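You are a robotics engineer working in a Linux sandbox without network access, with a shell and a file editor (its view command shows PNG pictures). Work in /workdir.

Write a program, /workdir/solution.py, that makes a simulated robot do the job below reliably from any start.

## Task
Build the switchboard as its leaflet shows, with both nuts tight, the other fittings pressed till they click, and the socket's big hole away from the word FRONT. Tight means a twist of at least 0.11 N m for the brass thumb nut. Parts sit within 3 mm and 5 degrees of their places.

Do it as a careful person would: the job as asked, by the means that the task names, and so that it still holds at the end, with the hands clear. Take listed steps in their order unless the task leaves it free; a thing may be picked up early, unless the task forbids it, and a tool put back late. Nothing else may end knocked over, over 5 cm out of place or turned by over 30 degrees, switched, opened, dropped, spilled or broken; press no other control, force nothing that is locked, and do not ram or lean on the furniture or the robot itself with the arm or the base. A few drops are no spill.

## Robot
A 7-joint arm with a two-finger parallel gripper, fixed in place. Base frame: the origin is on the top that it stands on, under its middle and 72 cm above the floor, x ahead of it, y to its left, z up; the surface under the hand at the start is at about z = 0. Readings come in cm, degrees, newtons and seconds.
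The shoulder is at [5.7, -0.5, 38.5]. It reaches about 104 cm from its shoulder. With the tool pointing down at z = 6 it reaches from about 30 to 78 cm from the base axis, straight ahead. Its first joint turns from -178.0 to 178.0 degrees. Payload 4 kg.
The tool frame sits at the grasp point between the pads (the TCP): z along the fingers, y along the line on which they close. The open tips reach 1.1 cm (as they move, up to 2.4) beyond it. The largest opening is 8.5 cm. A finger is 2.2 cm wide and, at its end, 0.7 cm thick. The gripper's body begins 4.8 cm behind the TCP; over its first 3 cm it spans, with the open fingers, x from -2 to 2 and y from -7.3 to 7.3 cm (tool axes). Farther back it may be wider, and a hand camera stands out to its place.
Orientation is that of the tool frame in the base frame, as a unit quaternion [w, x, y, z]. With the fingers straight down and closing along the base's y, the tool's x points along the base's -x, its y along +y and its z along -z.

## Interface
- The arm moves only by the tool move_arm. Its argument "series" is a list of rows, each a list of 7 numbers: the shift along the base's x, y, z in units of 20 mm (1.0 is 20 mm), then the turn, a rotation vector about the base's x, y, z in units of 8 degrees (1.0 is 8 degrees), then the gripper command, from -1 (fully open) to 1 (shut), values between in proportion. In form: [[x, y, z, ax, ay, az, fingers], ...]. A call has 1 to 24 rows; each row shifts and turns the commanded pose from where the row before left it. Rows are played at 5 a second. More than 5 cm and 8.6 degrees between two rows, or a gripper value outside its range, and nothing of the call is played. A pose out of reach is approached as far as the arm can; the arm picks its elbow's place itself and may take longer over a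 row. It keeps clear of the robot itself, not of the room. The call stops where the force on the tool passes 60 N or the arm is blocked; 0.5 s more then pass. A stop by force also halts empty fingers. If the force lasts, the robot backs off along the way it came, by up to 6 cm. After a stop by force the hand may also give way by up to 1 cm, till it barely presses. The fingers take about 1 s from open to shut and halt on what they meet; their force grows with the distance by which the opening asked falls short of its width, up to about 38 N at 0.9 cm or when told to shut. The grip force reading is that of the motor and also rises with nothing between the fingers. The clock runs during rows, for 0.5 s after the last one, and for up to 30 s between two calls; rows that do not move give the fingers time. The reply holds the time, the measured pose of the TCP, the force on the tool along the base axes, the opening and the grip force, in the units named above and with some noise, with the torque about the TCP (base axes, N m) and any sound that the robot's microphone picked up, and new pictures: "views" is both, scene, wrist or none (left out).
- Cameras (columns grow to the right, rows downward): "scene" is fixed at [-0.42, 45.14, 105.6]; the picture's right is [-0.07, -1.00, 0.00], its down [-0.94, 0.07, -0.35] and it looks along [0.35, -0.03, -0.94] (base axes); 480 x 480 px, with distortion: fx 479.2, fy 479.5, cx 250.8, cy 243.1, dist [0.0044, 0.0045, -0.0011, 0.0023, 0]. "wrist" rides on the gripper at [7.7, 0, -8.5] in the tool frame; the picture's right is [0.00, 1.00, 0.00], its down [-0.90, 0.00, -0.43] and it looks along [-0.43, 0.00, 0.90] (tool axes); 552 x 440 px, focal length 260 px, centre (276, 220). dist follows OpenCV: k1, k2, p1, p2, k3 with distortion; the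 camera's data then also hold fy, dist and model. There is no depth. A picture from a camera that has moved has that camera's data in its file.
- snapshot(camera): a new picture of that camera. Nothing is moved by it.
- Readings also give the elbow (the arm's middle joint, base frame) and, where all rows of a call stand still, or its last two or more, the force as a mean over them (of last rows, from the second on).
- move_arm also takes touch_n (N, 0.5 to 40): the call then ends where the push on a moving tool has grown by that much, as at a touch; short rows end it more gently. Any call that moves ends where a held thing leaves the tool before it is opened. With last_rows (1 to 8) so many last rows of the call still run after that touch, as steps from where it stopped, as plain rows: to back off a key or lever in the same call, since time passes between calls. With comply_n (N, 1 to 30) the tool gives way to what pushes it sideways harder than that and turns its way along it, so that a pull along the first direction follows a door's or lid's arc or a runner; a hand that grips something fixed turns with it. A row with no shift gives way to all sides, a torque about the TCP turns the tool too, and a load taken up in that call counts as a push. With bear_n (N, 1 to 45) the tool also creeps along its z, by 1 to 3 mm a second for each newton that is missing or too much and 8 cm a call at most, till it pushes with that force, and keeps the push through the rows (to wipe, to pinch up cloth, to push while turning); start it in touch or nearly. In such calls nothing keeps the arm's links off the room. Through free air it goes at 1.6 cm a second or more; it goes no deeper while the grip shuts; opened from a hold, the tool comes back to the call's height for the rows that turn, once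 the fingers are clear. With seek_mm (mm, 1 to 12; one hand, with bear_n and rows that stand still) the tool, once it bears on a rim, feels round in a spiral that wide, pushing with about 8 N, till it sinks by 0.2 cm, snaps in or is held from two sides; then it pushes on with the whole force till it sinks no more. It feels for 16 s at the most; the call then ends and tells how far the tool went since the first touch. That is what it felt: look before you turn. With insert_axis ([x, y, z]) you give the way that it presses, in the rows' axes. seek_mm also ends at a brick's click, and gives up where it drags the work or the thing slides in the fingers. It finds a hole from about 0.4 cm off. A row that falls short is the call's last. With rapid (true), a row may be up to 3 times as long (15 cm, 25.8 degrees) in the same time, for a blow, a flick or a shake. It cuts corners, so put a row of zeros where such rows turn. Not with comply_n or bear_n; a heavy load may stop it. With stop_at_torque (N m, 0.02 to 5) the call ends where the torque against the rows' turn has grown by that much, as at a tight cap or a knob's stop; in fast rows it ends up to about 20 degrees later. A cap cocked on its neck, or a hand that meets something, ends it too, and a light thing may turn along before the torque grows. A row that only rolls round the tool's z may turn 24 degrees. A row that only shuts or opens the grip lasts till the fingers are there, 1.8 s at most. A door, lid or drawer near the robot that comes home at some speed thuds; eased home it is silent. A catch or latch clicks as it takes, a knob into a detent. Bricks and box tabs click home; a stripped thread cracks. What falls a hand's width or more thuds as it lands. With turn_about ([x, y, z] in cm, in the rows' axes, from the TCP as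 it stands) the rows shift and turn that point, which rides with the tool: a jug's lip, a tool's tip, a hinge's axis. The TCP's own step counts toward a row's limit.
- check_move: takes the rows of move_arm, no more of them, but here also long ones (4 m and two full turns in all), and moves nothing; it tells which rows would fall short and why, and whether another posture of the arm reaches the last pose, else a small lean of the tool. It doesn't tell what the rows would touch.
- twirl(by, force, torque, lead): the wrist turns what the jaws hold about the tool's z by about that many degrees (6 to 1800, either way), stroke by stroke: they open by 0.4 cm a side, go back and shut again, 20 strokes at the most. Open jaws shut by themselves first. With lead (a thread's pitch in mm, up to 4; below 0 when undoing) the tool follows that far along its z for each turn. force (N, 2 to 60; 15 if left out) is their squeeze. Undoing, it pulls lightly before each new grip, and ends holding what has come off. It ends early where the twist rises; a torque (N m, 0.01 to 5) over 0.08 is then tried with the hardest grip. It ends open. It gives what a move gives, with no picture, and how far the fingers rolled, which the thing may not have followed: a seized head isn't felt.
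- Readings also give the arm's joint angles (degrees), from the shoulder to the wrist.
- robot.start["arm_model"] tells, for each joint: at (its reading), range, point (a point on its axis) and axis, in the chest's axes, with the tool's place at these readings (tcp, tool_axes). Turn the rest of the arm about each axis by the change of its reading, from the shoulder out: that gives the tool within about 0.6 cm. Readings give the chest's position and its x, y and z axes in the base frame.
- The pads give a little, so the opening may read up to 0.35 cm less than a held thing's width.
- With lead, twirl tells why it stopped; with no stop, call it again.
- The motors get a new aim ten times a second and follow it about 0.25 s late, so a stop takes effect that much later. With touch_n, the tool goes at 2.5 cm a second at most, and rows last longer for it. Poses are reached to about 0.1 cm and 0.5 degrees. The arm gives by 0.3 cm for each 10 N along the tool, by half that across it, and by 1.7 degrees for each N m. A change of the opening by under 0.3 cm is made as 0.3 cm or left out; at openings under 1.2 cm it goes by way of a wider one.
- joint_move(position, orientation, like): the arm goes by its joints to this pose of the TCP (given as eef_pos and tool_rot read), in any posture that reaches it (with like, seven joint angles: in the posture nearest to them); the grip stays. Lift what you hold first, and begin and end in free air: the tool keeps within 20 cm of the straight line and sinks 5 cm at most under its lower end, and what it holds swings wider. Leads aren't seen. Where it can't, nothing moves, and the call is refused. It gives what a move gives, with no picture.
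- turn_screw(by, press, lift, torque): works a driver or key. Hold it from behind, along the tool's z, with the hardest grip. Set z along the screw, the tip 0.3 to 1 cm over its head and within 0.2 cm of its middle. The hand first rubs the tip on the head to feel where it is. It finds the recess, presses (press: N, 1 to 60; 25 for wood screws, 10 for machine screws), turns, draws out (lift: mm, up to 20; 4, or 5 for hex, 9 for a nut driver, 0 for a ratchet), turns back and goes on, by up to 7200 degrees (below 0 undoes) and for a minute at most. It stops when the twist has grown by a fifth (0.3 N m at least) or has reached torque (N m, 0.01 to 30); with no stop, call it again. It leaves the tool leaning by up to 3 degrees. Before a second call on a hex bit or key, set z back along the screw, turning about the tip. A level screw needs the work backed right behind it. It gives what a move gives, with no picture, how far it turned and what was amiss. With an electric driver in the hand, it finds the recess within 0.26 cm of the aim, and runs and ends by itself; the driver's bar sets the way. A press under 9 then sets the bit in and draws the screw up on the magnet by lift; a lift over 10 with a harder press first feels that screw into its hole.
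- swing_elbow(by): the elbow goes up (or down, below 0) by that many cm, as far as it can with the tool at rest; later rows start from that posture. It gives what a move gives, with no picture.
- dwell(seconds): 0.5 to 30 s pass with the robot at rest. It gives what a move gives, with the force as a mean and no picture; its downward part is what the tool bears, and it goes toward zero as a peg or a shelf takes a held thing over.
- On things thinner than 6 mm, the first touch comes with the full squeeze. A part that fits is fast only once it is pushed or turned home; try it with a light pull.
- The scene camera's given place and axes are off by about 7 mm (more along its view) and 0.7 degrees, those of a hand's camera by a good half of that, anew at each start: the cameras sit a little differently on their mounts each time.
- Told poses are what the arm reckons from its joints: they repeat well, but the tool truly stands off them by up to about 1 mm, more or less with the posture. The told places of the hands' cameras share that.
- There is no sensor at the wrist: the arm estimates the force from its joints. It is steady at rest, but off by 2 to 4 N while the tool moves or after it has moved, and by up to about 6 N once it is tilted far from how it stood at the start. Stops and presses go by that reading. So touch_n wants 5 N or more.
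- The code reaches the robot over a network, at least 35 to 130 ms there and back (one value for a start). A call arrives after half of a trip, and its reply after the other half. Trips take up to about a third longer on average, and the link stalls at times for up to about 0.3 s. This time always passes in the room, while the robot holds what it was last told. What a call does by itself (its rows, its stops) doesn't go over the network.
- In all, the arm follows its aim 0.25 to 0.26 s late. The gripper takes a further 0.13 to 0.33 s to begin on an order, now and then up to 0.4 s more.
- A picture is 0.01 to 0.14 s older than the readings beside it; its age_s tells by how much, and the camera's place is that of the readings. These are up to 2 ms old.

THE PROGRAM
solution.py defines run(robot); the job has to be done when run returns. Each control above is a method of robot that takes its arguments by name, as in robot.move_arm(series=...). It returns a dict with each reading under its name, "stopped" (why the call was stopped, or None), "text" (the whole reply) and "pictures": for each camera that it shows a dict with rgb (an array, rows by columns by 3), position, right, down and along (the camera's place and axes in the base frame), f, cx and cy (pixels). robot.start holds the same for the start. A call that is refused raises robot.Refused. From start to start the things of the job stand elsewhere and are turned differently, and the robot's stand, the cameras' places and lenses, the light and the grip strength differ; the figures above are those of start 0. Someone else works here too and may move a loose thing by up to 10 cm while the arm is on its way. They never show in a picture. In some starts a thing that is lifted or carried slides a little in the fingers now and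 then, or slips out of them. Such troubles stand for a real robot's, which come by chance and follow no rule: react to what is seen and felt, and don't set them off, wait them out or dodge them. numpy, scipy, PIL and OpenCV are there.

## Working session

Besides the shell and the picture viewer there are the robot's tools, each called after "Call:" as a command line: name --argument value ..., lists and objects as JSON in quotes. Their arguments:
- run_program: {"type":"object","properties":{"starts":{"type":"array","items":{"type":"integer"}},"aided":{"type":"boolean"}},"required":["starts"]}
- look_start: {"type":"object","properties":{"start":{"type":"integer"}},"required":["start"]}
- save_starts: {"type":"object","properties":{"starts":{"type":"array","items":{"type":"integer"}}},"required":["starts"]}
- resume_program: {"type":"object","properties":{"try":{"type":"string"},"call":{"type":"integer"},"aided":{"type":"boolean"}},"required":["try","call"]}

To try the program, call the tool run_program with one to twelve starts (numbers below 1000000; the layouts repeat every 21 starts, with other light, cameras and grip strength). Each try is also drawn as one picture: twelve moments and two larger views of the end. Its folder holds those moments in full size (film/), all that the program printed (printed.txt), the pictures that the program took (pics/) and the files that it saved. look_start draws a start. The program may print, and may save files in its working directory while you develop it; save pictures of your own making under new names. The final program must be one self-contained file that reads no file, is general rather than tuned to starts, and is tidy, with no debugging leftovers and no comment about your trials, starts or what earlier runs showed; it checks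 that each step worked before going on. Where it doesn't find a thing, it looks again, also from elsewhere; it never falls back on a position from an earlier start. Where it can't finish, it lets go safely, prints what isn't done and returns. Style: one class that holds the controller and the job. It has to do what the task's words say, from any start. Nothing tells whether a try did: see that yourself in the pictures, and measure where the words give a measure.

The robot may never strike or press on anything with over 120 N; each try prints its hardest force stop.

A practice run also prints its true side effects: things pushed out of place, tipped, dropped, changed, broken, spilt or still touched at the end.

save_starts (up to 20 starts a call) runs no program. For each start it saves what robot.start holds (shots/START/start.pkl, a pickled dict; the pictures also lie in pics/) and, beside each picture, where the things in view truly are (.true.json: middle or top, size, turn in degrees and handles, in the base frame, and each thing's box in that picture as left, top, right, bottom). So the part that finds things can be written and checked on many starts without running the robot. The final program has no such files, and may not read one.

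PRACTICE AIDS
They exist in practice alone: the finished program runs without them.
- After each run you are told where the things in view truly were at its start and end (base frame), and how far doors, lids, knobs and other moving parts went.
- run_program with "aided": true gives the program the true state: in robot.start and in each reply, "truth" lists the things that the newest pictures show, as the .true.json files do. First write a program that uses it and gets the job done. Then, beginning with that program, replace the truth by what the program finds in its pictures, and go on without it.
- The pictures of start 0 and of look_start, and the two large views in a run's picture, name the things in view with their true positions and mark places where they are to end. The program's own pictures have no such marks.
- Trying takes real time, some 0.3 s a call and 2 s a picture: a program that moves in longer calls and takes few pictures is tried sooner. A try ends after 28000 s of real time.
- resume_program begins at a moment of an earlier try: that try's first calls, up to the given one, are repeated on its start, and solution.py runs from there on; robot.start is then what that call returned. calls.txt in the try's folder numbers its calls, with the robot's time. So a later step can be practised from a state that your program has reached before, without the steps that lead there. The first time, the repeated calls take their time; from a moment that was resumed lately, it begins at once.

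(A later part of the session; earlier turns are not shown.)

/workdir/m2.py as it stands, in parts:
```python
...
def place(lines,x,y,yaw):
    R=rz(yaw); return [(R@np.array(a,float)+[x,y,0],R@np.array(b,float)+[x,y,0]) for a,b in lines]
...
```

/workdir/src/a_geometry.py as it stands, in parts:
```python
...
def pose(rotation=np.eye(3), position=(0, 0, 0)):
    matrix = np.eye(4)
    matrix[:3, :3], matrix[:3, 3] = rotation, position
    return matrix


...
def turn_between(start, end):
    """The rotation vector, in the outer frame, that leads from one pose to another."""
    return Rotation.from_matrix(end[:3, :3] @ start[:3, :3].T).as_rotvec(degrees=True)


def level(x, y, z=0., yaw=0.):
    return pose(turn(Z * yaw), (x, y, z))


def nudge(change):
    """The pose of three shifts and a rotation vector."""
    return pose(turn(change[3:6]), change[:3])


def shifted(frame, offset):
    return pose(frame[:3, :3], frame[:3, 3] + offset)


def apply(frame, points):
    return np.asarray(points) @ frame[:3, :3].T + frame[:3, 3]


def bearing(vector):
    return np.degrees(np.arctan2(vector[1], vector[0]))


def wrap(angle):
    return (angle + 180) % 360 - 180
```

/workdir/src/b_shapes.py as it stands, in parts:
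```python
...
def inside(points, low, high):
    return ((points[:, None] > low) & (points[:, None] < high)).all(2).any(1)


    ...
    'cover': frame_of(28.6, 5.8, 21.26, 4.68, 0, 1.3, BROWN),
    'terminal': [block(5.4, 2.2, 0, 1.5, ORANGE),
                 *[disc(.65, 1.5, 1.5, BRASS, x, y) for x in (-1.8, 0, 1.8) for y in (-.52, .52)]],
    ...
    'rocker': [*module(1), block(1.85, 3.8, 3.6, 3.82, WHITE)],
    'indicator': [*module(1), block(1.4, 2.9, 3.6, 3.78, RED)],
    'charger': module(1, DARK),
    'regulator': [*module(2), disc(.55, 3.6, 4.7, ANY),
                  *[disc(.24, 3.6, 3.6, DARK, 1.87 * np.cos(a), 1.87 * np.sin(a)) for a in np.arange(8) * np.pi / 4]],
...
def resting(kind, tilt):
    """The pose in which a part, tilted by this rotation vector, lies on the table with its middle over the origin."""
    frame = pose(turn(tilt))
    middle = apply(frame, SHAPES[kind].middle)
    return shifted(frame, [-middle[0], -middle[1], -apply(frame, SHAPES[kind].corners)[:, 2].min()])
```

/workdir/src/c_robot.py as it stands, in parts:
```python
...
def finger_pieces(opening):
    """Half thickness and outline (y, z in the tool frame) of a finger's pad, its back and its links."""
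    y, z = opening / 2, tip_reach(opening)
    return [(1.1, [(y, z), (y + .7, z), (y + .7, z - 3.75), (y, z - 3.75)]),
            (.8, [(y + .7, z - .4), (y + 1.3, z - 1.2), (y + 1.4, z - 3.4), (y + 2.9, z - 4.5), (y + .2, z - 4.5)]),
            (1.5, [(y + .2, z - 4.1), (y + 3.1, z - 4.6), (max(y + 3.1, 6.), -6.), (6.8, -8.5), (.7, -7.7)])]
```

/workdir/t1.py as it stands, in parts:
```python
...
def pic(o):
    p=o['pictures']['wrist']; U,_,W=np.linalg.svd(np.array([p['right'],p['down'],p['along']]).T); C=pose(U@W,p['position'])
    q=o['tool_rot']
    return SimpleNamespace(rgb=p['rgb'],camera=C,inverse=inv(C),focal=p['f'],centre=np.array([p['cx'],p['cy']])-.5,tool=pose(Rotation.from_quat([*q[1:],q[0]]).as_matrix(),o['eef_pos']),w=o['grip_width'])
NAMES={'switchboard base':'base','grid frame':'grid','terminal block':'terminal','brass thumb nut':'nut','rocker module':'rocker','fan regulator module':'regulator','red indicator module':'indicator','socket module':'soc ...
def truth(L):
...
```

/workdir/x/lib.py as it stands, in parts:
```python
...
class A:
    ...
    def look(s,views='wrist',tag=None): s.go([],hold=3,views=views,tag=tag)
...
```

View /workdir/v/a.png

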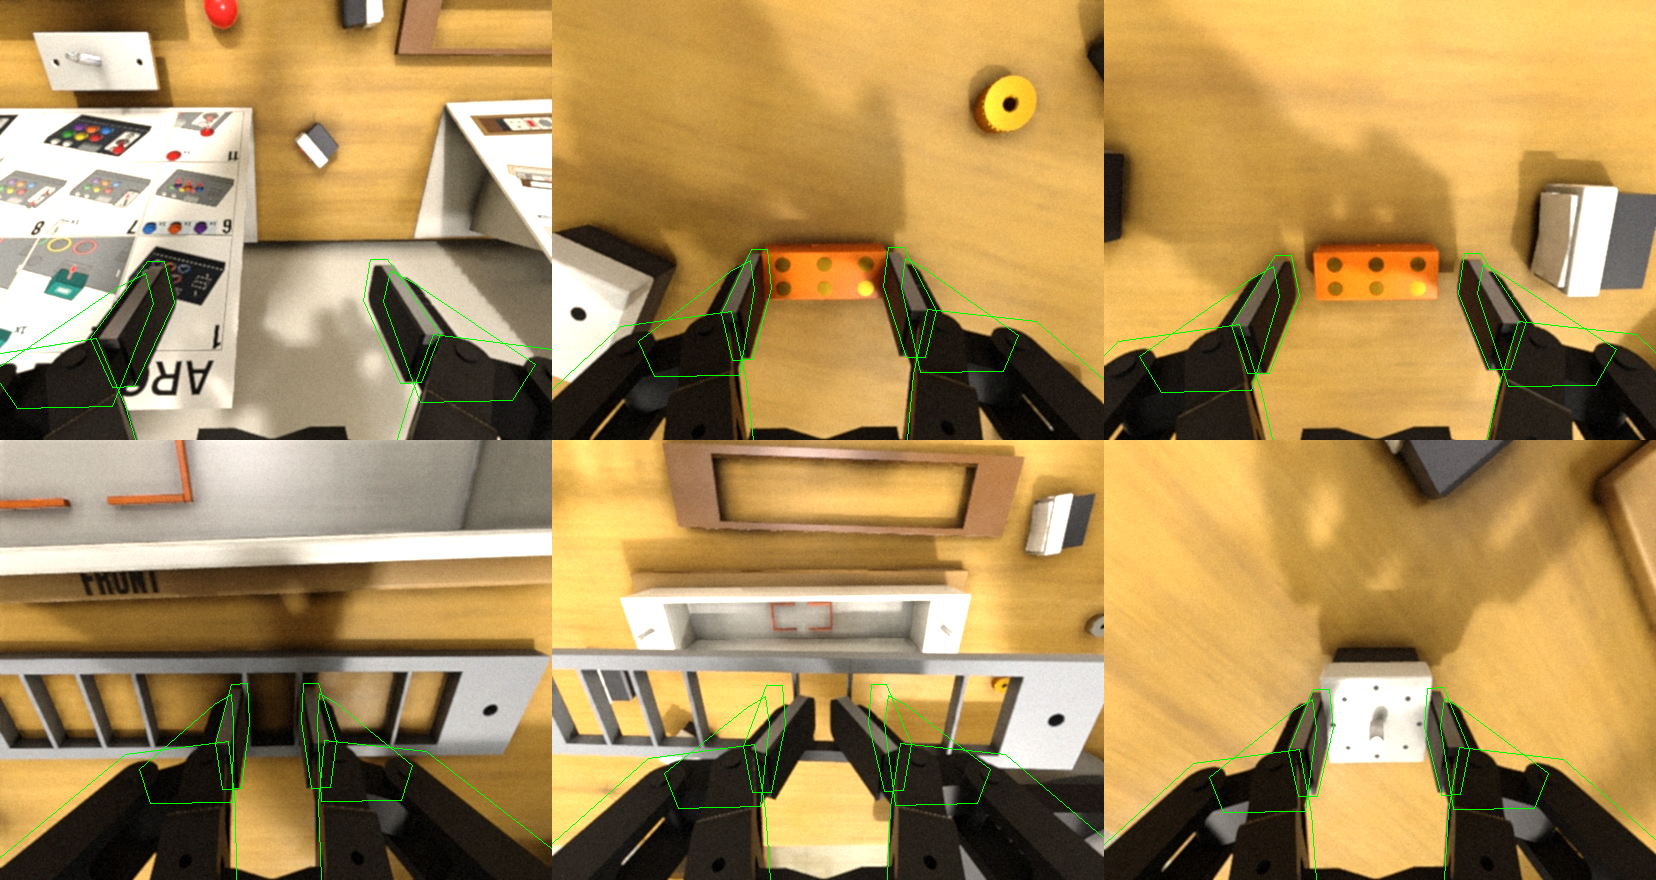

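```bash
cd /workdir; cat > src/d_vision.py <<'EOF'

# ---------------------------------------------------------------------------------------------
# Colours. A pixel is described by log green, log red/green and log green/blue, each less the
# table's value. Every row is one look of a material: its share, mean and spread.

LOOKS = np.array([
    (WOOD, .60, 0, 0, 0, .25, .03, .09), (WOOD, .25, -.5, .04, .1, .35, .05, .13),
    (WOOD, .05, -1.2, .12, .1, .4, .08, .2), (WOOD, .10, .15, -.03, -.15, .15, .03, .08),
    (WHITE, .6, .42, -.21, -.57, .17, .03, .07), (WHITE, .25, -.1, -.16, -.45, .3, .04, .1),
    (WHITE, .15, -.4, -.1, -.28, .35, .04, .1),
    (DARK, .5, -.75, -.21, -.6, .3, .04, .09), (DARK, .5, -1.4, -.13, -.45, .4, .09, .18),
    (GREY, .7, .05, -.24, -.63, .22, .035, .07), (GREY, .3, -.8, -.15, -.45, .4, .06, .14),
    (ORANGE, .6, 0, .33, .55, .3, .08, .3), (ORANGE, .4, -.7, .52, .75, .35, .12, .3),
    (RED, 1., -1.1, .8, -.2, .6, .35, .4),
    (BRASS, .55, -.2, .06, .7, .35, .06, .22), (BRASS, .25, -1, .25, .7, .4, .1, .3),
    (BRASS, .2, .6, -.15, .2, .15, .1, .35),
    (BROWN, .65, -.35, .04, -.3, .25, .06, .1), (BROWN, .35, -1.1, .15, -.2, .4, .09, .15),
])
TONE_LOW, TONE_STEP, TONE_COUNT = np.array([-2.6, -.45, -1.]), np.array([.1, .02, .04]), np.array([38, 80, 60])


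def colour_tables():
    """For each tone: the evidence for each colour against the background, and the chance that it is not the table."""
    tones = (TONE_LOW + TONE_STEP * np.indices(TONE_COUNT).reshape(3, -1).T).astype(np.float32)
    density = np.full((ANY, len(tones)), .003, np.float32)
    for colour, share, *look in LOOKS:
        mean, spread = np.array(look[:3]), np.array(look[3:])
        density[int(colour)] += share * np.exp(-.5 * (((tones - mean) / spread) ** 2).sum(1)) / spread.prod() / 15.7
    other = .25 * density[1:].mean(0)
    background = .75 * density[WOOD] + other
    foreign = other / background
    evidence = np.clip(np.log(density / background), -2, 2) / 2
    evidence[WOOD] = -.6 * foreign
    return np.vstack([evidence, 0 * foreign]).astype(np.float32), foreign.astype(np.float32)


EVIDENCE, FOREIGN = colour_tables()


def table_tone(tones, guess=None):
    """The tone of the table's wood among a picture's pixels."""
    tones = tones[::4, ::4].reshape(-1, 3)
    if guess is None:
        warm = tones[(tones[:, 2] > .45) & (tones[:, 1] > .08) & (tones[:, 0] > 4)]
        guess = np.median(warm if len(warm) else tones, 0)
    for _ in range(3):
        near = tones[(np.abs(tones - guess) < (.6, .05, .15)).all(1)]
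        if len(near) > 600:
            guess = np.array([np.percentile(near[:, 0], 60), *np.median(near[:, 1:], 0)])
    return guess


def tones_of(rgb):
    red, green, blue = cv2.split(np.log(cv2.GaussianBlur(rgb.astype(np.float32), (0, 0), .6) + 6))
    return cv2.merge([green, red - green, green - blue])


# ---------------------------------------------------------------------------------------------
# Pictures


def develop(shot, tool, opening, lens, wood):
    """Prepares a picture of the hand's camera for measuring."""
    left, _, right = np.linalg.svd(np.array([shot['right'], shot['down'], shot['along']]).T)
    rgb = np.asarray(shot['rgb'])
    tones = tones_of(rgb)
    wood = table_tone(tones, wood)
    steps = np.clip(np.rint((tones - (wood + TONE_LOW).astype(np.float32)) / TONE_STEP.astype(np.float32)),
                    0, TONE_COUNT - 1).astype(np.int32)
    picture = SimpleNamespace(
        rgb=rgb, wood=wood, tool=tool, opening=opening, told=pose(left @ right, shot['position']),
        focal=shot['f'], centre=np.array([shot['cx'], shot['cy']]) - .5,
        tone=(steps[..., 0] * TONE_COUNT[1] + steps[..., 1]) * TONE_COUNT[2] + steps[..., 2])
    mount(picture, lens)
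    return picture


def mount(picture, lens):
    """Corrects the camera's told place by its measured offset, and masks the fingers."""
    picture.camera = picture.told @ lens
    picture.inverse = inv(picture.camera)
    hand = np.zeros(picture.tone.shape, np.uint8)
    for (half, outline), side in product(finger_pieces(picture.opening), (-1, 1)):
        corners = apply(picture.tool, [(x, side * y, z) for x in (-half, half) for y, z in outline])
        fill(hand, cv2.convexHull(project(picture, corners).astype(np.float32))[:, 0], 1)
    hand[-16:] = 1
    picture.clear = cv2.dilate(hand, np.ones((5, 5), np.uint8)) == 0


def project(picture, points):
    local = apply(picture.inverse, points)
    return local[..., :2] / np.maximum(local[..., 2:], .5) * picture.focal + picture.centre


def scale_at(picture, point):
    """Pixels per cm at a point."""
    return picture.focal / max(apply(picture.inverse, point)[2], .5)


def sample(image, pixels, outside=0., method=cv2.INTER_LINEAR):
    """An image's values at an array of pixels with two leading axes."""
    return cv2.remap(image, pixels.astype(np.float32), None, method, borderValue=outside)


def in_view(picture, points, margin=0):
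    pixels = np.rint(project(picture, points)).astype(int)
    size = np.array(picture.clear.shape[::-1])
    within = ((pixels >= margin) & (pixels < size - margin)).all(-1) & (apply(picture.inverse, points)[..., 2] > 3)
    pixels = np.clip(pixels, 0, size - 1)
    return within & picture.clear[pixels[..., 1], pixels[..., 0]]


def fill(image, pixels, value):
    cv2.fillConvexPoly(image, np.rint(np.clip(pixels, -3e4, 3e4) * 16).astype(np.int32), value, shift=4)


def paint(image, picture, shape, frame, origin=(0, 0), zoom=1.):
    """Draws the colour numbers of a shape into an image whose corner lies at a pixel of the picture."""
    eye = apply(inv(frame), picture.camera[:3, 3])
    depth = np.maximum(shape.low[:, 2] - eye[2], eye[2] - shape.high[:, 2])
    pixels = (project(picture, apply(frame, shape.corners)) - origin + .5) * zoom - .5
    shown, at = [], 0
    for corners, normal, owner in shape.faces:
        if (eye - corners[0]) @ normal > 0:
            shown.append((-depth[owner], normal[2] > 0, at, at + len(corners), int(shape.colours[owner])))
        at += len(corners)
    for _, _, first, last, colour in sorted(shown):
        fill(image, pixels[first:last], colour)
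    return image


def unexplained(picture, things, margin=2):
    """The pixels that show neither the fingers nor one of these things."""
    image = np.zeros(picture.clear.shape, np.uint8)
    for thing in things:
        if (apply(picture.inverse @ thing.pose, thing.shape.corners)[:, 2] > 2).all():
            paint(image, picture, thing.shape, thing.pose)
    return picture.clear & (cv2.dilate(image, np.ones((2 * margin + 1,) * 2, np.uint8)) == 0)


def new_thing(kind, frame):
    return SimpleNamespace(kind=kind, shape=SHAPES[kind], pose=frame)


def middle_of(thing):
    return apply(thing.pose, thing.shape.middle)


# ---------------------------------------------------------------------------------------------
# Matching a part's colours to pictures


def match(pictures, masks, guesses, radius):
    """Slides each guessed thing over the table, up to a radius, to where its colours fit the pictures best.

    All guesses lie at about one place. Each gets a score: the evidence for it, summed in square cm.
    """
    centre = middle_of(guesses[0])
    span = np.linspace(-radius, radius, 2 * int(radius / .12) + 1)
    offsets = np.dstack([*np.meshgrid(span, span), np.zeros((len(span),) * 2)])
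    corners = np.vstack([apply(guess.pose, guess.shape.corners) for guess in guesses])
    totals = np.zeros((len(guesses), len(span), len(span)), np.float32)
    for picture, mask in zip(pictures, masks):
        scale = scale_at(picture, centre)
        zoom = min(2., 8 / scale)
        pixels = project(picture, corners)
        low = np.maximum(pixels.min(0) - .6 * scale, -60)
        size = np.ceil((np.minimum(pixels.max(0) + .6 * scale, 620) - low) * zoom).astype(int)
        if (size < 4).any():
            continue
        slides = np.clip((project(picture, centre + offsets) - project(picture, centre)) * zoom, -80, 80)
        pad = int(np.abs(slides).max()) + 2
        lookup = np.dstack(np.meshgrid(*[(np.arange(-pad, n + pad) + .5) / zoom - .5 for n in size])) + low
        layers = {}
        for guess, total in zip(guesses, totals):
            image = paint(np.zeros(size[::-1], np.uint8), picture, guess.shape, guess.pose, low, zoom)
            rim = cv2.dilate(image, np.ones((7, 7), np.uint8)) > 0
            fit = 0
            for colour in {WOOD, *guess.shape.colours} - {ANY}:
                if colour not in layers:
                    layers[colour] = sample(EVIDENCE[colour][picture.tone] * mask, lookup)
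                fit += cv2.matchTemplate(layers[colour], ((image == colour) & rim).astype(np.float32), cv2.TM_CCORR)
            total += sample(fit, slides + pad) / (scale * zoom) ** 2
    for guess, total in zip(guesses, totals):
        best = np.unravel_index(total.argmax(), total.shape)
        guess.pose, guess.score = shifted(guess.pose, offsets[best]), total.max()
    return sorted(guesses, key=lambda guess: -guess.score)


def appraise(pictures, masks, thing):
    """Rates a thing: the evidence in square cm, its mean over the thing, and how much of it and its rim is in sight."""
    score = area = whole = rim_score = rim_area = 0
    for picture, mask in zip(pictures, masks):
        weight = scale_at(picture, middle_of(thing)) ** -2
        image = paint(np.zeros(mask.shape, np.uint8), picture, thing.shape, thing.pose)
        width = int(.4 * weight ** -.5) + 1
        rim = (cv2.dilate(image, np.ones((2 * width + 1,) * 2, np.uint8)) > 0) & (image == 0) & mask
        own = (image > 0) & (image != ANY)
        score += weight * EVIDENCE[image[own & mask], picture.tone[own & mask]].sum()
        area += weight * (own & mask).sum()
        whole += weight * own.sum()
        rim_score += weight * FOREIGN[picture.tone[rim]].sum()
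        rim_area += weight * rim.sum()
    thing.score, thing.quality = score - .6 * rim_score, score / (area + 1e-6)
    thing.sight, thing.crowding = area / (whole + 1e-6), rim_score / (rim_area + 1e-6)
    return thing


# ---------------------------------------------------------------------------------------------
# Fitting a part's edges to pictures


def hidden(points, eye, thing, skip=None):
    """Which points a thing's boxes hide from an eye; each point's own box may be skipped."""
    frame, shape = inv(thing.pose), thing.shape
    start = apply(frame, points)[:, None]
    ray = apply(frame, eye) - start + 1e-9
    margin = np.where(shape.boxy, .015, .08 * (shape.high - shape.low)[:, 0])[:, None] * [1, 1, 0] + [0, 0, .015]
    near, far = (shape.low + margin - start) / ray, (shape.high - margin - start) / ray
    enter, leave = np.minimum(near, far).max(2), np.maximum(near, far).min(2)
    hit = (leave > np.maximum(enter, 0)) & (enter < 1) & (shape.high[:, 2] > shape.low[:, 2])
    if skip is not None:
        hit[np.arange(len(points)), skip] = False
    return hit.any(1)


def find_edges(picture, thing, others, reach):
    """Looks up to some pixels across each visible piece of a thing's edges for the edge in the picture.

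    Returns the pieces' middles in the thing's frame, the pixels found, the directions across and weights.
    """
    shape, eye = thing.shape, picture.camera[:3, 3]
    middle = (shape.start + shape.end) / 2
    ray = apply(inv(thing.pose), eye) - middle
    first, second = (ray * shape.first).sum(1) > 0, (ray * shape.second).sum(1) > 0
    points = apply(thing.pose, middle)
    use = np.where(shape.smooth, first != second, first | second) & in_view(picture, points, 5)
    use[use] = ~hidden(points[use], eye, thing, shape.owner[use])
    for other in others:
        use[use] = ~hidden(points[use], eye, other)
    start, end = (project(picture, apply(thing.pose, ends[use])) for ends in (shape.start, shape.end))
    if not len(start):
        return np.zeros((0, 3)), start, start, np.zeros(0)
    along = end - start
    length = norm(along, axis=1) + 1e-9
    across = along[:, ::-1] * [-1, 1] / length[:, None]
    steps = np.arange(-reach - 1, reach + 1.01, .5)
    pixels = (start[:, None, None] + np.linspace(.1, .9, 5)[:, None, None] * along[:, None, None]
              + steps[:, None] * across[:, None, None]).reshape(-1, len(steps), 2)
    profile = sample(picture.rgb, pixels, method=cv2.INTER_CUBIC).reshape(len(start), 5, -1, 3).mean(1)
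    profile = profile @ np.array([[.3, .5, .2], [1.2, -1.2, 0], [0, 1.2, -1.2]]).T * 120 / np.exp(picture.wood[0])
    slope = norm(profile[:, 2:] - profile[:, :-2], axis=2)
    steps = steps[2:-2]
    peak = (slope[:, 1:-1] >= slope[:, :-2]) & (slope[:, 1:-1] > slope[:, 2:])
    centre = project(picture, points[use])
    inner = project(picture, apply(thing.pose, (shape.low + shape.high)[shape.owner[use]] / 2)) - centre
    inward = np.sign((inner * across).sum(1))[:, None]
    beside = np.rint(centre[:, None] + (steps + 1.5 * inward)[..., None] * across[:, None]).astype(int)
    beside = np.clip(beside, 0, np.array(picture.tone.shape[::-1]) - 1)
    own = EVIDENCE[shape.colours[shape.owner[use]][:, None], picture.tone[beside[..., 1], beside[..., 0]]]
    merit = peak * np.sqrt(slope[:, 1:-1]) * np.exp(-(steps / reach) ** 2) * (1.6 + own)
    rows, best = np.arange(len(start)), merit.argmax(1)
    before, top, after = (slope[rows, best + k] for k in range(3))
    offset = steps[best] + np.clip(.25 * (before - after) / np.minimum(before - 2 * top + after, -1e-6), -.5, .5)
    weight = np.clip((top - 3) / 15, 0, 1) * (merit.max(1) > 0) * np.minimum(length / 6, 1)
    return middle[use], centre + offset[:, None] * across, across, weight


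def fit_edges(pictures, things, spread, others=(), axes=np.eye(3), reaches=(4, 3, 2, 2), lens=None):
    """Moves things till their edges lie on those of the pictures.

    spread: how far they are expected to be off, as shifts and turns along some axes. Given a lens,
    the camera's offset is fitted along with them, and returned.
    """
    count = 6 * len(things)
    stiffness = 1 / np.r_[np.tile(spread, len(things)), [1e-6] * 6 if lens is None else [.6] * 3 + [1.] * 3] ** 2
    moved = np.zeros(count + 6)
    for reach in reaches:
        found = [(picture, index, find_edges(picture, thing, [*others, *things[:index], *things[index + 1:]], reach))
                 for picture in pictures for index, thing in enumerate(things)]
        for _ in range(3):
            hessian, gradient = np.diag(stiffness), stiffness * moved
            agreeing, total = np.zeros((2, len(things)))
            for picture, index, (local, pixels, across, weight) in found:
                points = apply(things[index].pose, local)
                seen = apply(picture.inverse, points)
                miss = ((project(picture, points) - pixels) * across).sum(1)
                slope = np.c_[across, -(across * seen[:, :2]).sum(1) / seen[:, 2]] * picture.focal / seen[:, 2:]
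                push = slope @ picture.camera[:3, :3].T
                jacobian = np.zeros((len(miss), count + 6))
                jacobian[:, 6 * index:6 * index + 6] = np.c_[
                    push @ axes, np.radians(np.cross(points - middle_of(things[index]), push)) @ axes]
                jacobian[:, count:] = -np.c_[slope, np.radians(np.cross(seen, slope))]
                trust = weight / (1 + (miss / max(.5, reach / 4)) ** 2)
                hessian += jacobian.T @ (jacobian * trust[:, None])
                gradient += jacobian.T @ (trust * miss)
                agreeing[index] += (weight * (np.abs(miss) < 1)).sum()
                total[index] += np.minimum(1, weight + .3).sum()
            step = -np.linalg.solve(hessian, gradient)
            moved += step
            for index, thing in enumerate(things):
                pivot, change = pose(axes, middle_of(thing)), nudge(step[6 * index:6 * index + 6])
                thing.pose = pivot @ change @ inv(pivot) @ thing.pose
                thing.agreement = agreeing[index] / (total[index] + 1)
            if lens is not None:
                lens = lens @ nudge(step[count:])
                for picture in pictures:
                    picture.camera = picture.told @ lens
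                    picture.inverse = inv(picture.camera)
    return lens

EOF
cat > src/e_search.py <<'EOF'

# ---------------------------------------------------------------------------------------------
# Searching the table

ON_TABLE = (1., 1., .02, .1, .1, 10.)
UPRIGHT = (0, 0, 0)
ON_SIDE = (0, 87, 0)


def plan_view(pictures, layers, centre, radius, height, cell):
    """Samples each picture's layer on a level square grid; NaN where the picture doesn't show it."""
    span = np.arange(-radius, radius + cell / 2, cell, dtype=np.float32)
    points = np.dstack([*np.meshgrid(span + centre[0], span + centre[1]), np.full((len(span),) * 2, height)])
    return points, np.array([sample(layer.astype(np.float32), project(picture, points), np.nan)
                             for picture, layer in zip(pictures, layers)])


def mean_known(values):
    known = ~np.isnan(values)
    return np.where(known, values, 0).sum(0) / np.maximum(known.sum(0), 1)


def best_views(pictures, masks, point, count=3):
    """The pictures, with their masks, that show a point from nearest."""
    near = [(scale_at(picture, point) * in_view(picture, point + 2.5 * np.array([X, -X, Y, -Y, 0 * Z])).mean() ** 2
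             * -(point - picture.camera[:3, 3])[2] / norm(point - picture.camera[:3, 3]) ** 2, index)
            for index, picture in enumerate(pictures)]
    near = sorted(near, reverse=True)
    chosen = [index for merit, index in near[:count] if merit > .25 * near[0][0]]
    return [pictures[index] for index in chosen], [masks[index] for index in chosen]


def find_long(kind, pictures, others, centre, radius, lift=0.):
    """Finds the base, the grid or the cover lying level at some height."""
    shape, cell = SHAPES[kind], .4
    colour = {'base': WHITE, 'grid': GREY, 'cover': BROWN}[kind]
    solids = np.flatnonzero(shape.colours == colour)
    masks = [unexplained(picture, others) for picture in pictures]
    layers = [np.where(mask, EVIDENCE[colour][picture.tone], np.nan) for picture, mask in zip(pictures, masks)]
    points, views = plan_view(pictures, layers, centre, radius + 16, lift + shape.high[solids, 2].max(), cell)
    evidence = mean_known(views).astype(np.float32)
    span = np.arange(-40, 40.1, 1 / 3) * cell
    local = np.dstack(np.meshgrid(span, span)).reshape(-1, 2)
    own = inside(local, shape.low[solids, :2], shape.high[solids, :2])
    around = inside(local, shape.low[solids, :2] - 1.5, shape.high[solids, :2] + 1.5) & ~own
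    pattern = (own / own.sum() - around / around.sum()).reshape(len(span), -1).astype(np.float32)
    peaks = []
    for yaw in range(0, 180, 3):
        turned = cv2.warpAffine(pattern, cv2.getRotationMatrix2D((120, 120), -yaw, 1), pattern.shape)
        fit = cv2.filter2D(evidence, -1, cv2.resize(turned, (81, 81), interpolation=cv2.INTER_AREA))
        peaks.append((fit.max(), yaw, *points[np.unravel_index(fit.argmax(), fit.shape)][:2]))
    _, yaw, x, y = max(peaks)
    pictures, masks = best_views(pictures, masks, np.array([x, y, lift]), 4)
    if not pictures:
        return None
    flips = (0, 180) if kind == 'grid' else (0,)
    thing = match(pictures, masks, [new_thing(kind, level(x, y, lift, yaw + flip + change))
                                    for flip in flips for change in (-3, -1.5, 0, 1.5, 3)], 1.2)[0]
    fit_edges(pictures, [thing], ON_TABLE, others)
    return appraise(pictures, masks, thing)


def find_spots(pictures, masks, centre, radius, lift=0.):
    """The middles of small patches that are not table in any picture, with the colours seen there."""
    cell = .3
    layers = [np.where(mask, FOREIGN[picture.tone], np.nan) for picture, mask in zip(pictures, masks)]
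    points, views = plan_view(pictures, layers, centre, radius + 5, lift + .8, cell)
    solid = np.nan_to_num(np.fmin.reduce(views, 0) + mean_known(views)).astype(np.float32) / 2
    distance = norm(np.indices((37, 37)) - 18, axis=0) * cell
    ring = ((distance > 4.2) & (distance < 5.4)).astype(np.float32)
    blob = cv2.GaussianBlur(solid, (0, 0), 2) + cv2.GaussianBlur(solid, (0, 0), 5)
    lonely = cv2.filter2D(np.where(np.isnan(views).all(0), .3, solid).astype(np.float32), -1, ring / ring.sum()) < .62
    peaks = (blob == cv2.dilate(blob, np.ones((11, 11), np.uint8))) & (blob > .5) & lonely
    return [point for point in points[peaks] if norm(point[:2] - centre[:2]) <= radius]


def poses_to_try(kind, tumbled):
    """The tilts in which a part can lie, each with the turns about the vertical that look different."""
    half, full = range(0, 180, 15), range(0, 360, 15)
    if kind in ROUND:
        return [(UPRIGHT, [0])] + [((90, 0, 0), full)] * tumbled + [((180, 0, 0), [0])] * (tumbled and kind == 'knob')
    if kind in NARROW:
        return [(ON_SIDE, full), (UPRIGHT, half)] + [((84, 0, 0), full), ((180, 0, 0), half)] * tumbled
    upright = {'terminal': half, 'regulator': range(0, 90, 15), 'socket': full}[kind]
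    side = 90 if kind == 'terminal' else 85
    return [(UPRIGHT, upright)] + [((side, 0, 0), full), ((0, side, 0), full), ((180, 0, 0), half)] * tumbled


def identify(pictures, masks, others, point, kinds, tumbled=False, lift=0.):
    """Tells which of some kinds of part lies at a point, and how; None if none does."""
    pictures, masks = best_views(pictures, masks, point)
    if not pictures:
        return None
    _, colours = plan_view(pictures[:1] * ANY, EVIDENCE[:ANY, pictures[0].tone] * masks[0], point, 2.5, point[2], .2)
    present = (colours[:ANY] > .4).sum((1, 2)) * .04 > .6
    guesses = [new_thing(kind, level(*point[:2], lift, yaw) @ resting(kind, tilt))
               for kind in kinds if present[SHAPES[kind].colours[int(kind in NARROW + WIDE and not tumbled)]]
               for tilt, yaws in poses_to_try(kind, tumbled) for yaw in yaws]
    if not guesses:
        return None
    guesses = match(pictures[:2], masks, guesses, 2.)
    finalists = [guess for kind in kinds for guess in [g for g in guesses[:12] if g.kind == kind][:4]]
    for guess in finalists:
        fit_edges(pictures, [guess], ON_TABLE, others, reaches=(3, 2, 2))
        appraise(pictures, masks, guess)
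    return max(finalists, key=lambda guess: guess.score)

EOF
cat > dev.py <<'EOF'
import os,pickle,glob,time,sys
exec(''.join(open('/workdir/src/'+f).read() for f in sorted(os.listdir('/workdir/src')) if f[0] in 'abcdef' and f.endswith('.py')))
np.set_printoptions(precision=2,suppress=True,linewidth=170)
def tool_of(o):
    q=o['tool_rot']; return pose(Rotation.from_quat([*q[1:],q[0]]).as_matrix(),o['eef_pos'])
def pic(o,lens=np.eye(4),wood=None): return develop(o['pictures']['wrist'],tool_of(o),o['grip_width'],lens,wood)
NAMES={'switchboard base':'base','grid frame':'grid','terminal block':'terminal','brass thumb nut':'nut','rocker module':'rocker','fan regulator module':'regulator','red indicator module':'indicator','socket module':'socket','black charger module':'charger','cover plate':'cover','regulator knob':'knob'}
def truth(L):
    T={}
    for o in L:
        for t in o.get('truth',[]):
            if t['name'] in NAMES:
                k=NAMES[t['name']]; T[(k,round(t['centre'][0]),round(t['centre'][1]))]=new_thing(k,level(*t['centre'][:2],0,t['yaw'])@resting(k,-Y*t['tilt']))
    return list(T.values())
def overlay(P,things,k=2,col=(0,255,0)):
    im=cv2.resize(P.rgb[...,::-1],None,fx=k,fy=k,interpolation=cv2.INTER_CUBIC)
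    for t in things:
        loc,px,ac,w=find_edges(P,t,[u for u in things if u is not t],2)
        if not len(loc): continue
        c=project(P,apply(t.pose,loc))
        for p,a,ww in zip(c,ac,w):
            d=a[::-1]*[-1,1]*1.2; cv2.line(im,*[tuple(np.rint(((p+s*d+.5)*k-.5)*16).astype(int)) for s in (-1,1)],col if ww>.2 else (0,0,255),1,cv2.LINE_AA,4)
        m=(project(P,middle_of(t))*k).astype(int); cv2.putText(im,t.kind[:4],(m[0]+12*k,m[1]-8*k),0,.45,(0,255,255))
    return im
def yaw(t):
    R=t.pose[:3,:3]; return bearing(R[:,0]) if abs(R[2,2])>.7 else bearing(R[:,2])
def desc(t): return f"{t.kind} {middle_of(t)} y{yaw(t):.1f} up{t.pose[2,:3]} "+' '.join(f'{k[:2]}{getattr(t,k):.2f}' for k in ('score','quality','sight','crowding','agreement') if hasattr(t,k))
EOF
cat > t2.py <<'EOF'
from dev import *
for st in sys.argv[1:]:
    f=glob.glob(f'runs/00[789]_start{st}/log.pkl')[0]
    L=pickle.load(open(f,'rb')); T=truth(L); t0=time.time()
    P=[pic(o) for o in L[1:9]]; t1=time.time()
    things=[]
    for k in LONG:
        things.append(find_long(k,P,things,np.array([25,20,0]),70))
    t2=time.time()
    lens=fit_edges(P,things,ON_TABLE,lens=np.eye(4),reaches=(5,4,3,2,2))
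    for p in P: mount(p,lens)
    t3=time.time()
    masks=[unexplained(p,things) for p in P]
    S=find_spots(P,masks,np.array([6,0,0]),95); t4=time.time()
    big=list(things)
    for s in S:
        t=identify(P,masks,big,s,[k for k in SHAPES if k not in LONG])
        if t: things.append(t)
    t5=time.time()
    print('==',st,'times',np.diff([t0,t1,t2,t3,t4,t5]),len(S),'lens',lens[:3,3],turn_between(np.eye(4),lens))
    for t in things:
        u=min(T,key=lambda u:norm(middle_of(u)-middle_of(t))); d=norm(middle_of(u)-middle_of(t))
        print('  ',desc(t),f'<- {u.kind} {d:.2f} {wrap(yaw(u)-yaw(t)):.0f}' if d<2.5 else 'FALSE')
    for u in T:
        if min(norm(middle_of(u)-middle_of(t)) for t in things)>2.5: print('   MISSED',desc(u))
    ims=[overlay(p,things,1) for p in P]+[P[0].rgb*0]
    cv2.imwrite('v/a.png',np.vstack([np.hstack(ims[i:i+3]) for i in (0,3,6)]))
EOF
python3 t2.py 42
```

```text
== 42 times [ 0.53  9.92  1.2   0.85 61.08] 46 lens [-0.19 -0.08  0.43] [ 0.06  0.   -0.16]
   base [29.44 35.33  3.73] y91.7 up[-0. -0.  1.] sc702.92 qu0.87 si1.00 cr0.17 ag0.79 <- base 0.17 -180
   grid [20.   32.28  0.45] y-90.2 up[ 0. -0.  1.] sc238.23 qu0.64 si1.00 cr0.20 ag0.76 <- grid 0.14 0
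   cover [39.93 31.61  0.67] y89.7 up[-0. -0.  1.] sc120.66 qu0.46 si0.99 cr0.09 ag0.78 <- cover 0.21 -180
   rocker [ 28.44 -47.4    1.91] y12.8 up[-0. -0.  1.] sc-0.85 qu0.02 si0.95 cr0.27 ag0.36 FALSE
   nut [ 34.45 -46.33   0.45] y-0.0 up[ 0. -0.  1.] sc2.25 qu0.83 si0.89 cr0.44 ag0.46 FALSE
   charger [ 28.07 -46.34   1.8 ] y151.4 up[-0.  0.  1.] sc-4.23 qu-0.14 si0.89 cr0.19 ag0.28 FALSE
   terminal [ 27.85 -38.64   0.75] y78.1 up[-0.  0.  1.] sc-22.24 qu-0.50 si1.00 cr0.41 ag0.24 FALSE
   knob [ 21.71 -41.79   0.75] y-0.1 up[-0.  0.  1.] sc7.06 qu0.90 si1.00 cr0.56 ag0.27 FALSE
   terminal [ 41.23 -41.56   0.75] y98.8 up[ 0. -0.  1.] sc6.35 qu0.34 si1.00 cr0.38 ag0.30 FALSE
   charger [ 23.89 -34.24   1.13] y-84.7 up[-1.   -0.    0.05] sc13.74 qu0.67 si1.00 cr0.53 ag0.33 FALSE
   charger [ 34.49 -33.58   1.8 ] y90.5 up[ 0. -0.  1.] sc33.44 qu0.83 si1.00 cr0.65 ag0.29 FALSE
   charger [ 21.24 -31.64   1.8 ] y-0.1 up[-0.  0.  1.] sc20.01 qu0.72 si0.97 cr0.64 ag0.29 FALSE
   charger [ 33.24 -26.41   1.13] y28.6 up[-1.   -0.    0.05] sc34.78 qu0.90 si1.00 cr0.67 ag0.11 FALSE
   charger [  0.35 -19.24   1.13] y-90.8 up[-1.   -0.    0.05] sc10.19 qu0.39 si1.00 cr0.91 ag0.13 FALSE
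   charger [ 35.24 -18.93   1.13] y-91.6 up[-1.   -0.    0.05] sc52.72 qu0.94 si1.00 cr0.61 ag0.20 FALSE
   socket [ 43.65 -18.27   1.8 ] y168.5 up[-0. -0.  1.] sc49.22 qu0.69 si0.89 cr0.59 ag0.25 FALSE
   charger [ 23.74 -17.54   1.13] y-88.6 up[-1.   -0.    0.05] sc33.33 qu0.96 si1.00 cr0.86 ag0.12 FALSE
   charger [ 25.79 -11.96   1.13] y-11.9 up[-1.   -0.    0.05] sc29.95 qu0.95 si0.72 cr0.89 ag0.18 FALSE
   charger [ 35.3  -12.11   1.13] y-0.7 up[-1.   -0.    0.05] sc41.26 qu0.88 si1.00 cr0.78 ag0.11 FALSE
   charger [28.95 -9.1   1.13] y-85.1 up[-1.   -0.    0.05] sc46.05 qu0.92 si0.97 cr0.70 ag0.19 FALSE
   charger [ 32.02 -11.57   1.13] y78.2 up[-1.   -0.    0.05] sc24.57 qu0.66 si1.00 cr0.92 ag0.10 FALSE
   terminal [28.74 -2.36  0.75] y169.6 up[-0. -0.  1.] sc-29.05 qu-0.69 si0.87 cr0.05 ag0.26 FALSE
   terminal [39.25 -1.57  0.75] y166.8 up[ 0. -0.  1.] sc-38.24 qu-0.75 si1.00 cr0.17 ag0.21 FALSE
   knob [22.14 -1.31  0.75] y0.1 up[-0. -0.  1.] sc-1.75 qu0.08 si1.00 cr0.26 ag0.39 FALSE
   knob [28.41  3.58  0.75] y1.0 up[-0. -0.  1.] sc1.95 qu0.09 si0.80 cr0.00 ag0.35 FALSE
   knob [34.44  3.59  0.75] y0.4 up[-0.  0.  1.] sc0.89 qu0.04 si1.00 cr0.00 ag0.33 FALSE
   indicator [52.64  8.91  1.13] y-46.3 up[-1.    0.    0.05] sc50.05 qu0.78 si0.94 cr0.06 ag0.71 <- indicator 0.19 -1
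   nut [21.26 11.85  0.45] y-0.3 up[-0. -0.  1.] sc8.16 qu0.59 si1.00 cr0.00 ag0.47 <- nut 0.15 -52
   rocker [38.07 12.52  1.14] y100.4 up[-1.    0.    0.05] sc52.44 qu0.83 si1.00 cr0.04 ag0.62 <- rocker 0.14 -0
   rocker [49.79 25.5   1.91] y79.3 up[ 0. -0.  1.] sc16.57 qu0.43 si1.00 cr0.39 ag0.31 FALSE
   knob [12.07 35.53  0.75] y-7.9 up[ 0. -0.  1.] sc18.46 qu0.72 si1.00 cr0.02 ag0.64 <- knob 0.14 -131
   socket [49.71 35.98  1.8 ] y-89.9 up[ 0. -0.  1.] sc26.58 qu0.45 si1.00 cr0.63 ag0.38 FALSE
   socket [-14.13  41.15   1.8 ] y0.2 up[-0.  0.  1.] sc51.50 qu0.69 si1.00 cr0.69 ag0.06 FALSE
   socket [49.52 43.22  1.8 ] y91.4 up[ 0. -0.  1.] sc9.64 qu0.36 si1.00 cr0.67 ag0.36 FALSE
   socket [12.27 49.57  1.8 ] y-129.3 up[-0. -0.  1.] sc67.09 qu0.77 si0.96 cr0.06 ag0.58 <- regulator 0.57 -180
   nut [-47.62  55.32   0.45] y-0.0 up[-0.  0.  1.] sc2.59 qu0.71 si1.00 cr0.37 ag0.20 FALSE
   rocker [21.42 56.61  1.13] y88.5 up[-1.    0.    0.05] sc49.93 qu0.69 si1.00 cr0.02 ag0.63 <- rocker 0.18 -0
   socket [-14.14  59.33   1.8 ] y-89.7 up[ 0. -0.  1.] sc8.01 qu0.29 si1.00 cr0.64 ag0.25 FALSE
   nut [-49.81  58.14   0.45] y-0.0 up[-0.  0.  1.] sc3.20 qu0.82 si1.00 cr0.39 ag0.12 FALSE
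   nut [-41.65  58.36   0.45] y-0.0 up[ 0. -0.  1.] sc3.30 qu0.80 si1.00 cr0.29 ag0.08 FALSE
   charger [39.33 58.93  1.8 ] y55.6 up[-0. -0.  1.] sc20.61 qu0.49 si1.00 cr0.05 ag0.38 <- charger 0.90 179
   nut [-41.35  58.1    0.45] y0.0 up[-0.  0.  1.] sc3.44 qu0.80 si1.00 cr0.26 ag0.08 FALSE
   nut [-41.32  63.25   0.45] y0.0 up[ 0. -0.  1.] sc3.04 qu0.73 si1.00 cr0.23 ag0.01 FALSE
   nut [35.78 64.78  0.45] y-0.4 up[0. 0. 1.] sc9.96 qu0.61 si1.00 cr0.00 ag0.51 <- nut 0.22 -4
   nut [-56.54  64.74   0.45] y-0.0 up[ 0. -0.  1.] sc4.04 qu0.75 si1.00 cr0.18 ag0.13 FALSE
   terminal [26.92 70.24  0.75] y103.7 up[ 0. -0.  1.] sc29.41 qu0.81 si1.00 cr0.04 ag0.51 <- terminal 0.18 -179
   rocker [52.53 77.21  1.13] y121.9 up[-1.    0.    0.05] sc18.48 qu0.41 si1.00 cr0.24 ag0.56 <- rocker 0.20 0
   socket [23.72 79.82  1.8 ] y77.4 up[0. 0. 1.] sc55.17 qu0.74 si1.00 cr0.01 ag0.55 <- socket 0.19 -0
```

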